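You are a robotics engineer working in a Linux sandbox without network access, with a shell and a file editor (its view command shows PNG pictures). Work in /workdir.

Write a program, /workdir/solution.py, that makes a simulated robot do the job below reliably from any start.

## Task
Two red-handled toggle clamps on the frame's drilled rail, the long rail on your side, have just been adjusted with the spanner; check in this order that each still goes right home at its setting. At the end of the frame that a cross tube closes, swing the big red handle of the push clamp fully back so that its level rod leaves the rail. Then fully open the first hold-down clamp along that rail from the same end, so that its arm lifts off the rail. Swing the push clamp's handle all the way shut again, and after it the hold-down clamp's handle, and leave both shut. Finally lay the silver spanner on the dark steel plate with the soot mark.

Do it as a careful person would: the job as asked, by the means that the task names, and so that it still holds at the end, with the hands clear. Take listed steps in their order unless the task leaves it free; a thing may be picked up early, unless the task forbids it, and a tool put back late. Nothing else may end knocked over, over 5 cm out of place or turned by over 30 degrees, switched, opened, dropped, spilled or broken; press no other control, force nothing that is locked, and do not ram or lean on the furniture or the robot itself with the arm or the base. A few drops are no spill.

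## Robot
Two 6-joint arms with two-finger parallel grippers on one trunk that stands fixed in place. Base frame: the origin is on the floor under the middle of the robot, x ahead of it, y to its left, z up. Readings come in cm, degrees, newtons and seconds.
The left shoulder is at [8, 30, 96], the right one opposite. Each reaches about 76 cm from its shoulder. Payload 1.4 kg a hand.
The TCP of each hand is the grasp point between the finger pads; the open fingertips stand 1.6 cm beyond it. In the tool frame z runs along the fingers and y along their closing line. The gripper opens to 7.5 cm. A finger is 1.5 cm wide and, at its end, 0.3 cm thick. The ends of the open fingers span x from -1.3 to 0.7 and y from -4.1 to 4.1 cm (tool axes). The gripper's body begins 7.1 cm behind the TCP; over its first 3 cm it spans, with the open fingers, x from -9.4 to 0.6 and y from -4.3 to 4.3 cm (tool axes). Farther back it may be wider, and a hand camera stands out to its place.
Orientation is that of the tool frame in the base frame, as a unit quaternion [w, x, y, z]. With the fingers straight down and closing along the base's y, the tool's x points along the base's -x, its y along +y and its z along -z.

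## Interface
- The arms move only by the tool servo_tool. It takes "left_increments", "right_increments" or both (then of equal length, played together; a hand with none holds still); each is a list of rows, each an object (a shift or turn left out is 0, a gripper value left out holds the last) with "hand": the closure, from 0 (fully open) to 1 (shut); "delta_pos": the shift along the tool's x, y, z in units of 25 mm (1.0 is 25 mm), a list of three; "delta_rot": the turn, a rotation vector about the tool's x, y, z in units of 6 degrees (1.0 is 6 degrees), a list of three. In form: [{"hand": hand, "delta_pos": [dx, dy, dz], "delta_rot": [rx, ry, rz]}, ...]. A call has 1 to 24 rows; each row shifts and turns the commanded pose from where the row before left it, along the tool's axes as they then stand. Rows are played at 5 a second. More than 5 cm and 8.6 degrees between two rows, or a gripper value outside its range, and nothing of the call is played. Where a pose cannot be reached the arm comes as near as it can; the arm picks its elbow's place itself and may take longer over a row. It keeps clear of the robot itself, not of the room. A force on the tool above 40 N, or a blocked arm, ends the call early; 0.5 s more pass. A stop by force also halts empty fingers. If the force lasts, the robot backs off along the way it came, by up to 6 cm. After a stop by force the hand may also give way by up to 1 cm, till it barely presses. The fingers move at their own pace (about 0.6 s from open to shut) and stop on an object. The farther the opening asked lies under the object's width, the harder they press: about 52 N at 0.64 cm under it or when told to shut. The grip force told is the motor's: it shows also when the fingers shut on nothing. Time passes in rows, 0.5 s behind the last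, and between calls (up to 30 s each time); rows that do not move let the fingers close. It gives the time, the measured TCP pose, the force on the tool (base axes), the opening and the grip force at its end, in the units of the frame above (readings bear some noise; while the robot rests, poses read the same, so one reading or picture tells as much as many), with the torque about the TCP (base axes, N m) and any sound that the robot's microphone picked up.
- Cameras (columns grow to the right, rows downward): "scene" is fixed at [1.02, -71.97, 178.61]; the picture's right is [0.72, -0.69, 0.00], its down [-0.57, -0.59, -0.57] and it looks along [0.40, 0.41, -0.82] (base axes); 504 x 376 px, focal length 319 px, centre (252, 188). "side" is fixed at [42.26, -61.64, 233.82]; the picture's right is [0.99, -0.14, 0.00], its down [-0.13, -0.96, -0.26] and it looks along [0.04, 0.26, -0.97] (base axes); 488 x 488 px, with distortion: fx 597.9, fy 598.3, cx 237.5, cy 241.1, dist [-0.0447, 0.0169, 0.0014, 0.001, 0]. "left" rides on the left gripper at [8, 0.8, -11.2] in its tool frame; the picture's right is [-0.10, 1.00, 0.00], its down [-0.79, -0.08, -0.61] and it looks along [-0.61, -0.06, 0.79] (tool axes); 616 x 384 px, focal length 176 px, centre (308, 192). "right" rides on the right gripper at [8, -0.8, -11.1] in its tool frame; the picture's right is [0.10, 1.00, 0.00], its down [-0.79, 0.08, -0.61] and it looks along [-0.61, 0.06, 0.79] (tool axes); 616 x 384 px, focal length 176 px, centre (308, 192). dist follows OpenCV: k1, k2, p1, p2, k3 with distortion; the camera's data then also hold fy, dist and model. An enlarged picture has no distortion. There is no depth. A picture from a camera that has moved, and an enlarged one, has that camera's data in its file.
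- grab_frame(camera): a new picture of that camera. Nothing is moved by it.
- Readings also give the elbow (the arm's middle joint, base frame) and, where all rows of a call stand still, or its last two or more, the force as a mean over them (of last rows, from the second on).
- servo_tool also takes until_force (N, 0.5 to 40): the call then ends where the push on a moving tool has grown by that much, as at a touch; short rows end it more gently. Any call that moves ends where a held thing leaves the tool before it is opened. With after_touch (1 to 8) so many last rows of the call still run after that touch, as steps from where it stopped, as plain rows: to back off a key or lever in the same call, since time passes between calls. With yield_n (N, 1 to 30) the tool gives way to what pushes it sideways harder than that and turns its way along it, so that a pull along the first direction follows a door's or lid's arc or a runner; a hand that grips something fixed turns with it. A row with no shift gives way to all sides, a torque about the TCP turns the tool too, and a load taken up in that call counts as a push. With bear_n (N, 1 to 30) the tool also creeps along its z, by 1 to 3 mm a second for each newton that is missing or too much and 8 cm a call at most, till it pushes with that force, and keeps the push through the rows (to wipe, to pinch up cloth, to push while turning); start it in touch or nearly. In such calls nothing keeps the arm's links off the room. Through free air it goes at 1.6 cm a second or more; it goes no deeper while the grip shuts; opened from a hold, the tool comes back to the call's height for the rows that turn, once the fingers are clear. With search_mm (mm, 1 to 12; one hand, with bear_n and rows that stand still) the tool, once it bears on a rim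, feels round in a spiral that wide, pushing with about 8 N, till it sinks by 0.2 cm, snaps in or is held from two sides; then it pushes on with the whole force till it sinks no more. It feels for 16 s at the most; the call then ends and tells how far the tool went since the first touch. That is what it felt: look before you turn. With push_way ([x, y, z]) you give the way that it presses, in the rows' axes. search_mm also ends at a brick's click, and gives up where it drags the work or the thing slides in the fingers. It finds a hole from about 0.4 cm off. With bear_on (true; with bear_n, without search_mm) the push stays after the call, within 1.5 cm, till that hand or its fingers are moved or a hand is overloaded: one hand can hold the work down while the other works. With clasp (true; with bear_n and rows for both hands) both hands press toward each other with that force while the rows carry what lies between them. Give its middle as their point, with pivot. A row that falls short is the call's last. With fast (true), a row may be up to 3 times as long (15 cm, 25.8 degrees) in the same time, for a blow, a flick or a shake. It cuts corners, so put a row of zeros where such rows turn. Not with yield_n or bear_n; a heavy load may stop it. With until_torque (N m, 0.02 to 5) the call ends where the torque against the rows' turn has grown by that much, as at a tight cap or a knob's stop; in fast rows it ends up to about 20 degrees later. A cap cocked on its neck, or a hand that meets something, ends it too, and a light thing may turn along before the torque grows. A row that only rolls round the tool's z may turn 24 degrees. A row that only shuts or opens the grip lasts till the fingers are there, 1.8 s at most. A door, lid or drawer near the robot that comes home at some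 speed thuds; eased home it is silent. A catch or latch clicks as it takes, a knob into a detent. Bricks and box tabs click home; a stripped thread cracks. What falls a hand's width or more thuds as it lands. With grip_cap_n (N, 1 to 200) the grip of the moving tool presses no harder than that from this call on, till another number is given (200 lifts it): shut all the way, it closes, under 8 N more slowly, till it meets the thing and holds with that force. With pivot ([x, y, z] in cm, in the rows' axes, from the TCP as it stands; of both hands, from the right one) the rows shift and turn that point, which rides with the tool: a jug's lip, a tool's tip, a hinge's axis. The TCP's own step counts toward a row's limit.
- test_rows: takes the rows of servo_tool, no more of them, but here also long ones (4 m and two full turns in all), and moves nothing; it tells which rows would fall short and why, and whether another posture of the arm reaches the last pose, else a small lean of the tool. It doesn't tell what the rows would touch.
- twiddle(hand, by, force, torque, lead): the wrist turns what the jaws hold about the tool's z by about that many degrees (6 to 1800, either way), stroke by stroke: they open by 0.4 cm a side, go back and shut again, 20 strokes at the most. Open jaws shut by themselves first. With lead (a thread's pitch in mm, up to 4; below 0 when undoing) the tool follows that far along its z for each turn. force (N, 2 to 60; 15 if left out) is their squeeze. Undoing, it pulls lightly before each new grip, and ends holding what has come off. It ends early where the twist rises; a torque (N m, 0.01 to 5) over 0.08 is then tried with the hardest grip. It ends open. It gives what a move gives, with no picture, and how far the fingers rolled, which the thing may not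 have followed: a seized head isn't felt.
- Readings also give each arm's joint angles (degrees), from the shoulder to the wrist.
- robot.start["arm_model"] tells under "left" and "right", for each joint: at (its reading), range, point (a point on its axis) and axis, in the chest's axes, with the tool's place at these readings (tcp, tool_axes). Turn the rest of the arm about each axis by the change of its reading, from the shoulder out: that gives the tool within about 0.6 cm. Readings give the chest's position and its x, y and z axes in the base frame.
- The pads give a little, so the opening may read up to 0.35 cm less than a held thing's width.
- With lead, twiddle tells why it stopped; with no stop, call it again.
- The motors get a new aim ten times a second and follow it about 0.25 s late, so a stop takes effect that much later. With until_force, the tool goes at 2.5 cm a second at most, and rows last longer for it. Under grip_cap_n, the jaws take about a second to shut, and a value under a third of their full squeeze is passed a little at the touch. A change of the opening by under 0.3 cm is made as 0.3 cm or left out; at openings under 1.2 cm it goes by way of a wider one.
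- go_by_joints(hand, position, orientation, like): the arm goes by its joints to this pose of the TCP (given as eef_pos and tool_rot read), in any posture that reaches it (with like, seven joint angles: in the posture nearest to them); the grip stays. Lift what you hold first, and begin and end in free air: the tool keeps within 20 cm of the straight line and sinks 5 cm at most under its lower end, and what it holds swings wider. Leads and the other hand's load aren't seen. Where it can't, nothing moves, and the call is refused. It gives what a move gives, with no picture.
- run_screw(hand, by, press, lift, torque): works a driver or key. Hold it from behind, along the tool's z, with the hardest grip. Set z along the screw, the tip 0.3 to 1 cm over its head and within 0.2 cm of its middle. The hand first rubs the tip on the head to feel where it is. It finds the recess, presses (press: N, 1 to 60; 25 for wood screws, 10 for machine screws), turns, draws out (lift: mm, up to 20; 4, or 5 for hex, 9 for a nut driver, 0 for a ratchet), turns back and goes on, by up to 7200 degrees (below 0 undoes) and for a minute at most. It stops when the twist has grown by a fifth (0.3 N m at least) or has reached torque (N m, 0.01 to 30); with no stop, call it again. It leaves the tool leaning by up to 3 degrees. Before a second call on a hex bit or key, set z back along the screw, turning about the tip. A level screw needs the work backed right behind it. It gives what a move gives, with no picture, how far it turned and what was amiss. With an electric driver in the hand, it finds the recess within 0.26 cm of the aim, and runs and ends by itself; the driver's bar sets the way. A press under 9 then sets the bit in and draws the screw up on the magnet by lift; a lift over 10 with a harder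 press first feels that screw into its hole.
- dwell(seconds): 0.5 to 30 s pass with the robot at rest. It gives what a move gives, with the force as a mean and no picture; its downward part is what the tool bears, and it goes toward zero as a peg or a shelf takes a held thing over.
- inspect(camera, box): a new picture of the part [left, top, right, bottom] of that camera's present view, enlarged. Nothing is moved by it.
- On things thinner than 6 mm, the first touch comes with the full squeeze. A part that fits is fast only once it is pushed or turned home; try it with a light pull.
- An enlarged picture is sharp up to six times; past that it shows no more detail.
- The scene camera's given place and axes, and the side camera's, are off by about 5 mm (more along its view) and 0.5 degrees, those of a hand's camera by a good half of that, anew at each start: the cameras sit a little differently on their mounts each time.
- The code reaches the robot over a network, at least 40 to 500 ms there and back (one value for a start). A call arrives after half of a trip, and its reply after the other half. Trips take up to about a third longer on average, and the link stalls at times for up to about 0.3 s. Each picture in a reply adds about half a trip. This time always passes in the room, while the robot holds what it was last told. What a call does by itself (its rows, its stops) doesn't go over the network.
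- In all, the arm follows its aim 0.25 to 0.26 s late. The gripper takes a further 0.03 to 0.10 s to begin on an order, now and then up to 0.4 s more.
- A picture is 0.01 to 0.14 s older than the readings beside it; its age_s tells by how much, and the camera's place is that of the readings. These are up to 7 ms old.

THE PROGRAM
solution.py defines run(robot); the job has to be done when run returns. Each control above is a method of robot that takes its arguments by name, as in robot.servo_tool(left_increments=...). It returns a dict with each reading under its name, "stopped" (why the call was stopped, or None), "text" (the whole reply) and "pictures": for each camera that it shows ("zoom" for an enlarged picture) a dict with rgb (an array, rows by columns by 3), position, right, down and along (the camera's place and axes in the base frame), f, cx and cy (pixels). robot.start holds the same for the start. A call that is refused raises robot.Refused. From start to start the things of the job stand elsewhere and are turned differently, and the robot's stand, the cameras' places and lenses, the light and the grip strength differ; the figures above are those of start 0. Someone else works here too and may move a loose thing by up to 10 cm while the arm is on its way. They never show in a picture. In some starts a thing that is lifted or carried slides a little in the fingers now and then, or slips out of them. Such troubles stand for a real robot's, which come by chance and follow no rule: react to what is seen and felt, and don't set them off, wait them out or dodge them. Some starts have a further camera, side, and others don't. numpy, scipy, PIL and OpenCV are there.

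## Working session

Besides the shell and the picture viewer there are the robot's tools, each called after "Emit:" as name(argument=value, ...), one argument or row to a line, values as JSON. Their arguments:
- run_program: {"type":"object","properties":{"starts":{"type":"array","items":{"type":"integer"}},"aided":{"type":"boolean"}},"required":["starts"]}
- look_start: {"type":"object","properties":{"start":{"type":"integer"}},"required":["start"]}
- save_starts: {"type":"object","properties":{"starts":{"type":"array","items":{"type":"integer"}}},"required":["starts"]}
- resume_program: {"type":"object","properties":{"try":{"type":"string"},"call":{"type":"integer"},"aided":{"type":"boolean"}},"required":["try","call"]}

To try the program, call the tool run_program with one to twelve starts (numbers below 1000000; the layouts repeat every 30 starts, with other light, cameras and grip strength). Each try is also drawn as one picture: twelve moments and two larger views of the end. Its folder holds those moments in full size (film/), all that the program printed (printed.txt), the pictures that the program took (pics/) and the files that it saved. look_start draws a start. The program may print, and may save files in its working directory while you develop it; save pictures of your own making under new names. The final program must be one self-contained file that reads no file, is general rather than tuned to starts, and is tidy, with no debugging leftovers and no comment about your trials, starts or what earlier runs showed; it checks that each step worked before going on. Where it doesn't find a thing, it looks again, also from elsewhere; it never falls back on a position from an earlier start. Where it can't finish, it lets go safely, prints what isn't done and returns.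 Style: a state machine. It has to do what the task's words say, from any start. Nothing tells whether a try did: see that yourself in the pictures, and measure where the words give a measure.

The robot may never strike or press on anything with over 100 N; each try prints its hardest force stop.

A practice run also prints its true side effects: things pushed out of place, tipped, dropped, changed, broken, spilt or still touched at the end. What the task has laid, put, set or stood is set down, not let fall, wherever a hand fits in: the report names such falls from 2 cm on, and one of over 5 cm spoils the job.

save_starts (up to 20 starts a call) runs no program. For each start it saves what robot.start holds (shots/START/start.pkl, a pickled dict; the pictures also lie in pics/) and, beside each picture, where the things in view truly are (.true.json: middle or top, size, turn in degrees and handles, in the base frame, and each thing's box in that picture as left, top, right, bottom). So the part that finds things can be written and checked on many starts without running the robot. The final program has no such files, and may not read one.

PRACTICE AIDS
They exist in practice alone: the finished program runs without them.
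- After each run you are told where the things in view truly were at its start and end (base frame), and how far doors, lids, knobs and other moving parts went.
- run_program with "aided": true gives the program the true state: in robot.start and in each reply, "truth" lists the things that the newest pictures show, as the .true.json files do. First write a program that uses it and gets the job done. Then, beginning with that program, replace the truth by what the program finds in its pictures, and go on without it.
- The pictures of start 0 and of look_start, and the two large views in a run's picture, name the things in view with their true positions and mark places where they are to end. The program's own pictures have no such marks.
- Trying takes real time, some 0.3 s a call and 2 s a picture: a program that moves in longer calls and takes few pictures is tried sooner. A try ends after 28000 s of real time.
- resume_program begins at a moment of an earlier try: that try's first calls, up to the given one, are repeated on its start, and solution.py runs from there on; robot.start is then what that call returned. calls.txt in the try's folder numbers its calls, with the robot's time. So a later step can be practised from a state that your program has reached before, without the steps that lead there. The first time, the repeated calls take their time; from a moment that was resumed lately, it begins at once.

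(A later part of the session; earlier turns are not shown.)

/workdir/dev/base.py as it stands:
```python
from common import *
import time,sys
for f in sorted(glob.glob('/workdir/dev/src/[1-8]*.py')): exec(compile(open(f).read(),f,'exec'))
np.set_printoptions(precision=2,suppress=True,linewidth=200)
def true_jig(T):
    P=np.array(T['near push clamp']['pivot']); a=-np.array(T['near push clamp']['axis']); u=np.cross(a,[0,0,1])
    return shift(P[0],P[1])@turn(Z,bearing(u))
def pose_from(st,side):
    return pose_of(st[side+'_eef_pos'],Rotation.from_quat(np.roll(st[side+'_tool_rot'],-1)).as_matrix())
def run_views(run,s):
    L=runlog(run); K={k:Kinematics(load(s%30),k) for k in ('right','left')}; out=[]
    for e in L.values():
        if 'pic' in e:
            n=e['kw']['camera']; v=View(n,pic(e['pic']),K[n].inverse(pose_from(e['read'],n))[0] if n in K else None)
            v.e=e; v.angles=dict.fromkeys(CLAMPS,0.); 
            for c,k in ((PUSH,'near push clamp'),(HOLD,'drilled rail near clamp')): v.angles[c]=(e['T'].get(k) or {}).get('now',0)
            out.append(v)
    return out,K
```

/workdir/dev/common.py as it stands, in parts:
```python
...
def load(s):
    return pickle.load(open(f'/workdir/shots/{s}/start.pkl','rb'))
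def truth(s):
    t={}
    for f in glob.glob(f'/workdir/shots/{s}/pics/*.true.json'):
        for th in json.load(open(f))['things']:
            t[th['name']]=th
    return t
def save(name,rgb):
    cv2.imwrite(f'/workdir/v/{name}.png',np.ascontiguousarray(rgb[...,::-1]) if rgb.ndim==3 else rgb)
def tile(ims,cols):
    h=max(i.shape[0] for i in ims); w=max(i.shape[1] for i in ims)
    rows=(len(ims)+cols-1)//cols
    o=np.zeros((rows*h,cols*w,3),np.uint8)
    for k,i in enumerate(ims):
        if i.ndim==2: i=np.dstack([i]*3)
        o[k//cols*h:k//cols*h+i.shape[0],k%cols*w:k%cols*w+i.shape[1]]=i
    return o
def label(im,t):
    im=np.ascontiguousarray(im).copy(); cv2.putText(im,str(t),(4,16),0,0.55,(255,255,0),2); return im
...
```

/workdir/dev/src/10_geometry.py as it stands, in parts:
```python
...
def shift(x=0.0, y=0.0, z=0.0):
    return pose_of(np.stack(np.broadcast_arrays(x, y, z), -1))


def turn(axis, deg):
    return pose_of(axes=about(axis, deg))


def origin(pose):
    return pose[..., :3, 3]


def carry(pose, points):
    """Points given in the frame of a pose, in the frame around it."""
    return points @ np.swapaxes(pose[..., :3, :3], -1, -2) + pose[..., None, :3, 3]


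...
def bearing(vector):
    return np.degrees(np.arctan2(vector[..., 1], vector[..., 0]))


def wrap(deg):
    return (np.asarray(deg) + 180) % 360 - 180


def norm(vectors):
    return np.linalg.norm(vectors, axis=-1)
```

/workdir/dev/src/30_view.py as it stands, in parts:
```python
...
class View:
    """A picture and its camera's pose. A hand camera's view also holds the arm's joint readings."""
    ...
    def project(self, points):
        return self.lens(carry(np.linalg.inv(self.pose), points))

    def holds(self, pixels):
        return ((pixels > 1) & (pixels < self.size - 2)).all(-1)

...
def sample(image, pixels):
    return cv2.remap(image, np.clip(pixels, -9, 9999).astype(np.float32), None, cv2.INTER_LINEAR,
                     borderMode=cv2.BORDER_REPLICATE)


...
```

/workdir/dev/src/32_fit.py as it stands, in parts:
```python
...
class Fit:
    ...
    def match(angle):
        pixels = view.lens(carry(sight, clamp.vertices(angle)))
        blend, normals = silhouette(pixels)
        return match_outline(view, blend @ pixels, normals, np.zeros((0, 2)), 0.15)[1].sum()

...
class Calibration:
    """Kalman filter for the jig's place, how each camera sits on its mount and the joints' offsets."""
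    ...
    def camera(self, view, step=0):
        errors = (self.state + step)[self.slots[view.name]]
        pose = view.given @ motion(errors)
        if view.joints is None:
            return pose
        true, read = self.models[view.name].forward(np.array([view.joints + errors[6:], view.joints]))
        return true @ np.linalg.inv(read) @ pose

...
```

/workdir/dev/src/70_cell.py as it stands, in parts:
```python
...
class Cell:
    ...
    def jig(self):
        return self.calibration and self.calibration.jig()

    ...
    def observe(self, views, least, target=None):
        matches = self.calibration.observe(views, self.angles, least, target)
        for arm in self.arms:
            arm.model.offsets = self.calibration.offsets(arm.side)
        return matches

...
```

View /workdir/v/p.png

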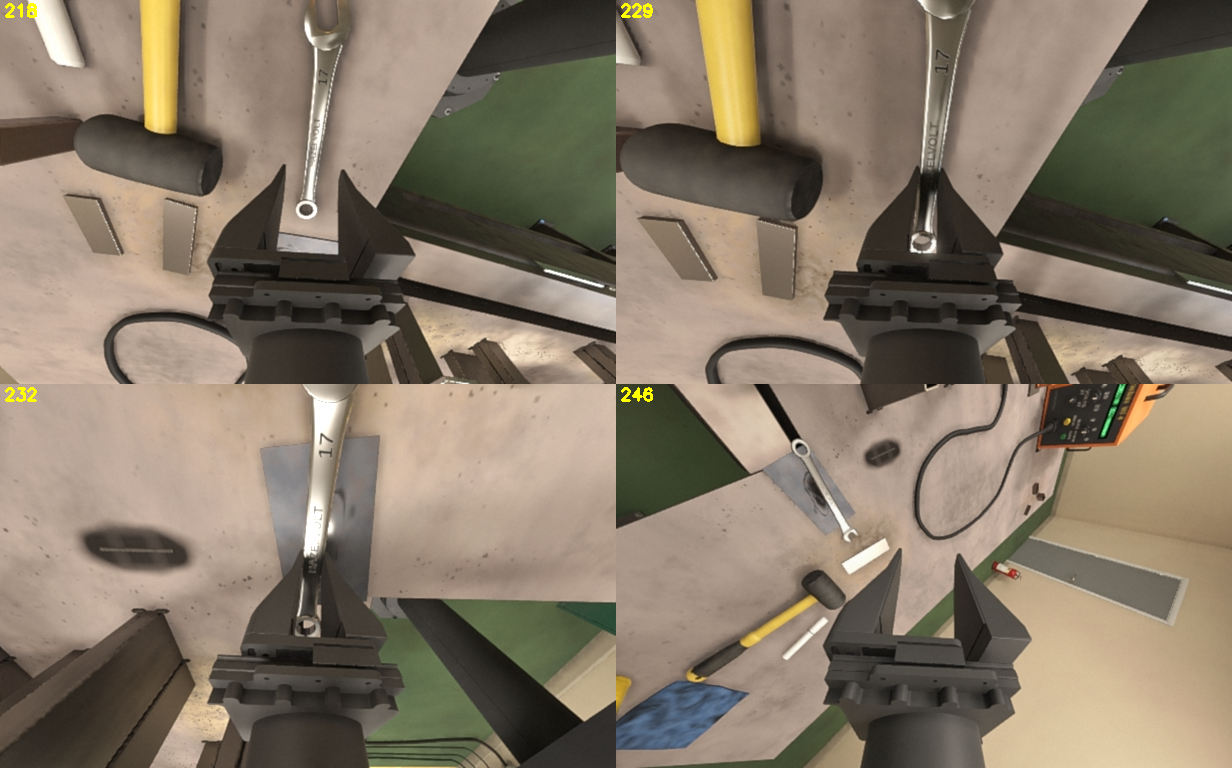

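```bash
cd /workdir/dev; cat > t5.py <<'E'
from base import *
V,K=run_views('015_start2',2); T=truth(2)
C=Calibration(true_jig(T),['scene','side'],K)
for v in V:
    if v.e['n']<=204: C.observe([v],v.angles,1.4 if v.e['k']=='grab_frame' or v.e['n']<12 else .6)
print(C.state[:3],C.state[C.slots['right']], origin(true_jig(T)))
# bring into true frame
F=true_jig(T)@np.linalg.inv(C.jig())
ims=[]
for v in V:
    if v.e['n'] in (205,206,207,208,211,212,214,215,218,232,246,247):
        v.pose=C.camera(v)
        x,y=np.meshgrid(np.arange(22,70,.125),np.arange(-36,-64,-.125))
        im=sample(v.rgb,v.project(np.dstack([x,y,0*x+76.5]))).astype(np.uint8)
        for n in ('spanner','wide test plate'):
            t=v.e['T'][n]; p=carry(shift(*t['centre'])@turn(Z,t['yaw']),np.array([(1,1,0),(1,-1,0),(-1,-1,0),(-1,1,0)])*np.array(t['size'])/2)
            cv2.polylines(im,[np.int32(np.c_[(p[:,0]-22)*8,(-36-p[:,1])*8])],True,(0,255,0))
        ims.append(label(im,f"{v.e['n']} {v.name}"))
save('p',tile(ims,3))
E
python3 t5.py
```

```text
[ 57.3  -27.86  -0.15] [-0.32  0.01  0.37 -0.6  -0.22 -0.08  0.11  1.04 -0.69  4.13  1.13 -1.23] [ 58.2 -27.6   0. ]
```

View /workdir/v/p.png

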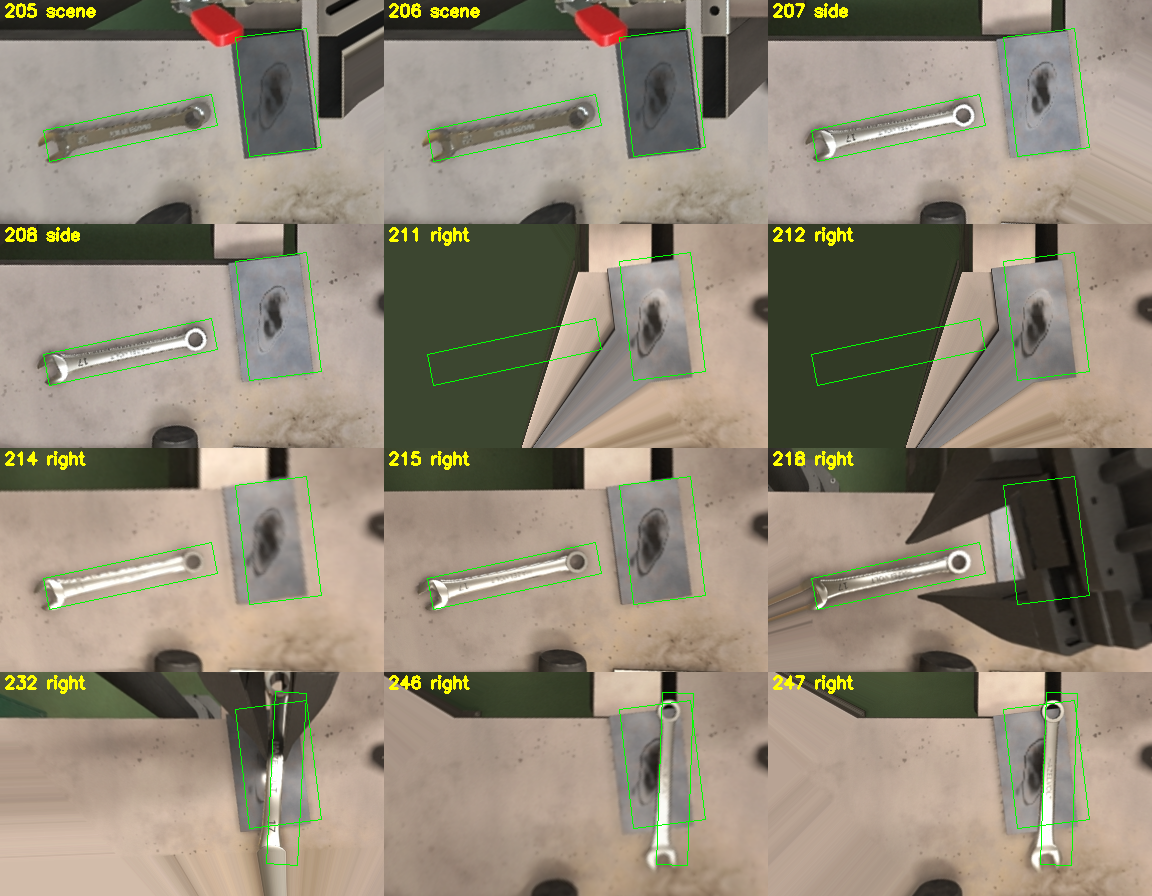

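```bash
cd /workdir/dev; cat > t6.py <<'E'
from base import *
V,K=run_views('015_start2',2); T=truth(2)
C=Calibration(true_jig(T),['scene','side'],K)
for v in V:
    if v.e['n']<=204: C.observe([v],v.angles,1.4 if v.e['k']=='grab_frame' or v.e['n']<12 else .6)
ims=[]
for v in V:
    if v.e['n'] in (207,215,247):
        v.pose=C.camera(v); t=v.e['T']['spanner']; print(t,v.size,v.f)
        P=shift(t['centre'][0]-{207:.9,215:1.25,247:1.4}[v.e['n']],t['centre'][1]-.3,t['centre'][2])@turn(Z,t['yaw'])
        x,y=np.meshgrid(np.arange(-13,13,.025),np.arange(3.5,-3.5,-.025))
        im=sample(v.rgb,v.project(carry(P,np.dstack([x,y,0*x])))).astype(np.uint8); ov=im.copy()
        for i in range(-12,13): cv2.line(ov,((i+13)*40,0),((i+13)*40,280),(0,255,255)); cv2.putText(im,str(i),((i+13)*40,12),0,.4,(255,255,0))
        for i in range(-3,4): cv2.line(ov,(0,140+40*i),(1040,140+40*i),(0,255,255))
        ims.append(cv2.addWeighted(im,.8,ov,.2,0))
save('p',tile(ims,1))
E
python3 t6.py
```

```text
{'name': 'spanner', 'centre': [38.3, -52.0, 76.5], 'size': [21.5, 3.9, 1.1], 'yaw': -168.0, 'tilt': 1, 'foot_top_z': [75.8, 77.2], 'handles': [[38.2, -51.9, 76.5]]} [488 488] 954.7
{'name': 'spanner', 'centre': [38.3, -52.0, 76.5], 'size': [21.5, 3.9, 1.1], 'yaw': -168.0, 'tilt': 1, 'foot_top_z': [75.8, 77.2], 'handles': [[38.2, -51.9, 76.5]]} [616 384] 346.0
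{'name': 'spanner', 'centre': [58.4, -49.4, 76.8], 'size': [21.5, 3.9, 1.1], 'yaw': -92.0, 'tilt': 1, 'foot_top_z': [76.0, 77.6], 'handles': [[58.3, -49.5, 76.8]]} [616 384] 339.1
```

View /workdir/v/p.png

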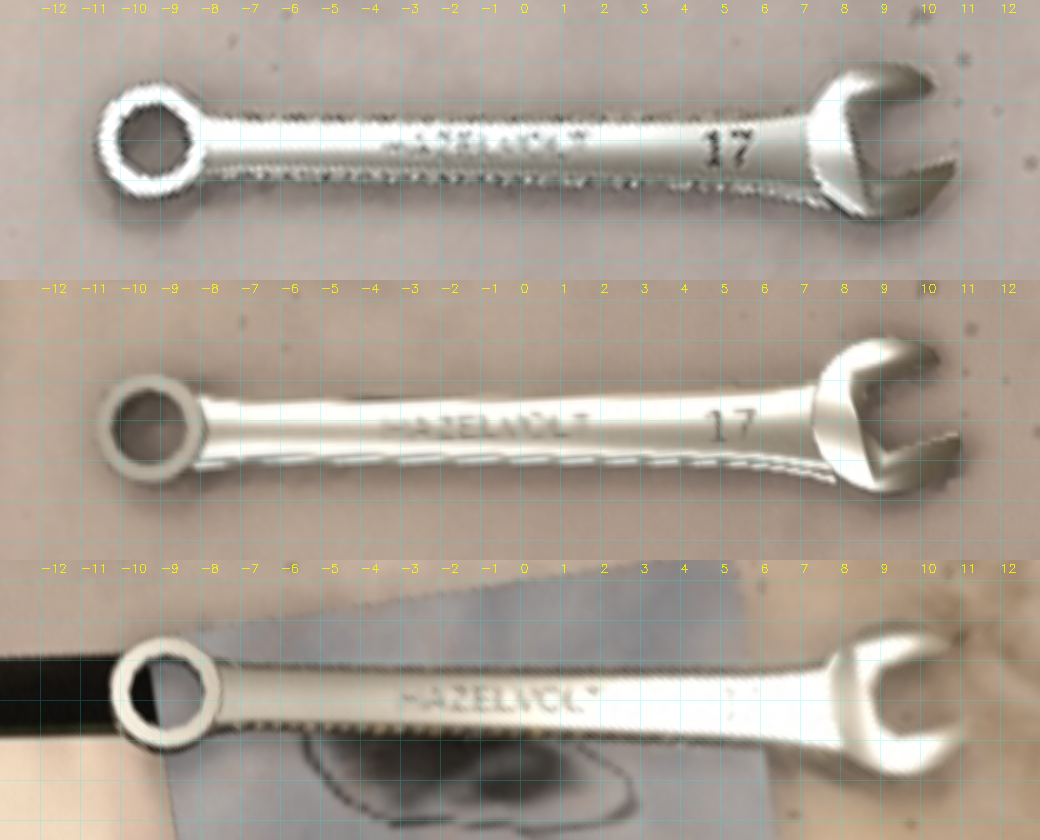

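```bash
cd /workdir/dev; cat > src/40_bench.py <<'E'
# ---------------------------------------------------------------------------------------------
# Seeing the spanner and the plate. Places and directions in a top view are complex numbers.
# ---------------------------------------------------------------------------------------------

SCALE = 5  # pixels to a cm in a top view


def line(start, end, weight):
    """Rows of place, direction and weight along a straight edge."""
    places = np.linspace(start, end, int(abs(end - start) * SCALE))
    return np.c_[places, np.gradient(places), np.full(len(places), weight / len(places))]


def arc(centre, radius, first, last, weight):
    spokes = radius * np.exp(1j * np.radians(np.linspace(first, last, 40)))
    return np.c_[centre + spokes, 1j * spokes, np.full(len(spokes), weight / len(spokes))]


def rectangle(length, width, weight):
    corners = (length * np.array([1, -1, -1, 1]) + 1j * width * np.array([1, 1, -1, -1])) / 2
    return np.concatenate([line(a, b, weight / 4) for a, b in zip(corners, np.roll(corners, -1))])


@dataclass(frozen=True, eq=False)
class Shape:
    """A flat thing: its edges, where it is bluer or less blue than the bench, and the score that it should reach."""
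    name: str
    edges: np.ndarray
    blue: np.ndarray
    good: float


SPANNER = Shape('spanner',
                np.concatenate([arc(-9.3, 1.37, 40, 320, 0.15), arc(-9.3, 0.93, 0, 351, 0.15),
                                arc(9.1, 1.9, 60, 300, 0.25),
                                *[line(-7.8 + 0.8 * side, 4.5 + 0.8 * side, 0.175) for side in (1j, -1j)],
                                *[line(4.5 + 0.85 * side, 7.2 + 1.1 * side, 0.05) for side in (1j, -1j)]]),
                np.zeros((0, 3), complex), good=0.5)
PLATE = Shape('plate', rectangle(15, 9, 0.5), np.r_[rectangle(13.4, 7.4, 0.5), rectangle(16.6, 10.6, -0.5)], good=0.5)


def stencil(places, values):
    reach = 12 * SCALE
    pixels = np.round(places * SCALE) + reach * (1 + 1j)
    image = np.zeros((2 * reach + 1, 2 * reach + 1), np.float32)
    np.add.at(image, (pixels.imag.astype(int), pixels.real.astype(int)), values)
    return image


def top_view(view, middle, reach):
    """Maps of the bench round a pose: the edges' doubled directions, and how much bluer than the bench it is."""
    x, y = np.meshgrid(*(np.arange(-side * SCALE, side * SCALE + 1) / SCALE for side in reach))
    pixels = view.project(carry(middle, np.dstack([x, y, np.full_like(x, 0.5)])))
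    seen = cv2.erode(view.holds(pixels).astype(np.uint8), np.ones((5, 5))) > 0
    colours = np.log(cv2.GaussianBlur(sample(view.rgb, pixels), (0, 0), 0.8) + 20)
    slope_y, slope_x = np.gradient(colours, axis=(0, 1))
    edges = ((slope_x + 1j * slope_y) ** 2).mean(-1)
    edges /= np.abs(edges) + 0.025 ** 2
    blue = colours[..., 2] - colours[..., 0]
    light = seen * colours[..., 0]
    blue = np.clip((blue - np.median(blue[light >= np.percentile(light, 80)])) / 0.12, 0, 1)
    return (np.dstack([edges.real, edges.imag, blue]) * seen[..., None]).astype(np.float32)


def find_shape(view, shape, middle, reach, yaws=range(0, 360, 3)):
    """The score and pose of the shape's best match within reach (along x and y) of a pose on the bench."""
    maps = top_view(view, middle, np.add(reach, 12))
    places, ways, weights = shape.edges.T
    found = []
    for yaw in yaws:
        turned = np.exp(1j * np.radians(yaw))
        across = -weights * (turned * ways / np.abs(ways)) ** 2
        pattern = np.dstack([stencil(turned * places, across.real), stencil(turned * places, across.imag),
                             stencil(turned * shape.blue[:, 0], shape.blue[:, 2].real)])
        _, score, _, pixel = cv2.minMaxLoc(cv2.matchTemplate(maps, pattern, cv2.TM_CCORR))
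        found.append((score, middle @ shift(*np.divide(pixel, SCALE) - reach) @ turn(Z, yaw)))
    return max(found, key=lambda match: match[0])


E
cat > td.py <<'E'
from base import *
def P(t,z): return shift(*t['centre'][:2],z)@turn(Z,t['yaw'])
t0=time.time()
for s in range(0,30):
    st=load(s); T=truth(s); J=true_jig(T); o=[]
    for n in ('scene','side'):
        v=View(n,st['pictures'][n])
        for sh,k in ((SPANNER,'spanner'),(PLATE,'wide test plate')):
            sc,p=find_shape(v,sh,J@shift(-13,-24,76),(37,15)); t=P(T[k],76); d=norm(origin(p-t)); a=wrap(bearing(p[:3,0])-T[k]['yaw']); a=wrap(2*a)/2 if sh is PLATE else a
            o.append(f"{sc:.2f} {d:4.1f} {a:4.0f}{'*' if d>3.5 or abs(a)>10 else ' '}")
    print(s,' | '.join(o))
print(time.time()-t0)
E
python3 td.py
```

```text
0 0.77  0.7   -1  | 0.78  0.9    2  | 0.70  0.7   -1  | 0.70  0.7   -1 
1 0.67  0.6   -1  | 0.86  0.4    2  | 0.73  0.5   -1  | 0.75  0.3    2 
2 0.65  0.7    0  | 0.91  0.6   -1  | 0.59  0.8    0  | 0.81  0.6   -1 
3 0.52  0.8   -0  | 0.93  0.4    1  | 0.55 17.8 -114* | 0.78  1.2    1 
4 0.80  0.4    0  | 0.66  0.8   -1  | 0.70  0.5    0  | 0.80  0.8   -1 
5 0.48 20.0  -22* | 0.43  1.1    0  | 0.65  0.6   -1  | 0.75  0.5    0 
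6 0.79  1.0    1  | 0.67  1.0    0  | 0.68  1.3    1  | 0.73  1.2    0 
7 0.65  2.4   -1  | 0.38  4.5   86* | 0.55 21.5  -73* | 0.75  0.3   -1 
8 0.67  0.4   -2  | 0.66  0.7    1  | 0.68  0.3    1  | 0.77  0.4    1 
9 0.61  2.9   -1  | 0.78  3.5   -1  | 0.58 20.1  137* | 0.74  0.4    2 
10 0.83  1.4    1  | 0.71  1.3   -2  | 0.70  0.4    1  | 0.83  0.3    1 
11 0.64 18.8  -42* | 0.69  0.4    2  | 0.50  0.5   -0  | 0.79  0.6   -1 
12 0.56 15.7  166* | 0.52  0.9    0  | 0.53 12.8  -17* | 0.80  0.3    0 
13 0.45 49.3  -54* | 0.60  1.8   -2  | 0.64  0.8    0  | 0.45  0.6    1 
14 0.47 53.1 -127* | 0.34  2.3    2  | 0.52  0.9   -1  | 0.47  0.8   -1 
15 0.50 51.3   19* | 0.46  6.1  -21* | 0.64  0.9    1  | 0.78  0.7    0 
16 0.65  0.7   -0  | 0.86  0.6    1  | 0.68  1.1   -0  | 0.70  1.0    1 
17 0.45  6.1 -136* | 0.40  2.8    4  | 0.49  1.0    2  | 0.71  0.9   -2 
18 0.49  1.9   -2  | 0.37  7.4   55* | 0.57  0.8   -2  | 0.82  1.3    1 
19 0.59  0.4    2  | 0.93  0.8    0  | 0.60 21.1 -175* | 0.79  0.2    0 
20 0.70  1.0    0  | 0.78  1.2   -1  | 0.68  0.2    0  | 0.76  0.3   -1 
21 0.69  1.3   -1  | 0.75  1.3   -1  | 0.61 19.5 -121* | 0.72  0.8    2 
22 0.51 18.5  -49* | 0.87  1.1   -2  | 0.59 19.6  -49* | 0.85  0.7    1 
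23 0.51  0.6   -1  | 0.69  0.1    1  | 0.53 18.1  -76* | 0.79  0.7    1 
24 0.53  0.5    0  | 0.48 59.4  -38* | 0.60  0.7    0  | 0.85  0.4   -2 
25 0.64  2.1   -2  | 0.89  1.0    0  | 0.54 18.8   58* | 0.88  0.2    0 
26 0.63  1.0   -1  | 0.82  1.1    0  | 0.64 20.1   98* | 0.85  1.6    0 
27 0.59  1.5    0  | 0.62  0.7    0  | 0.55 18.4   69* | 0.84  0.9    0 
28 0.58 13.8  -21* | 0.87  0.7    0  | 0.67  0.9    0  | 0.76  0.7    0 
29 0.66  1.3   -2  | 0.73  0.6   -1  | 0.58 16.1  -32* | 0.76  0.6   -1 
135.7427954673767
```

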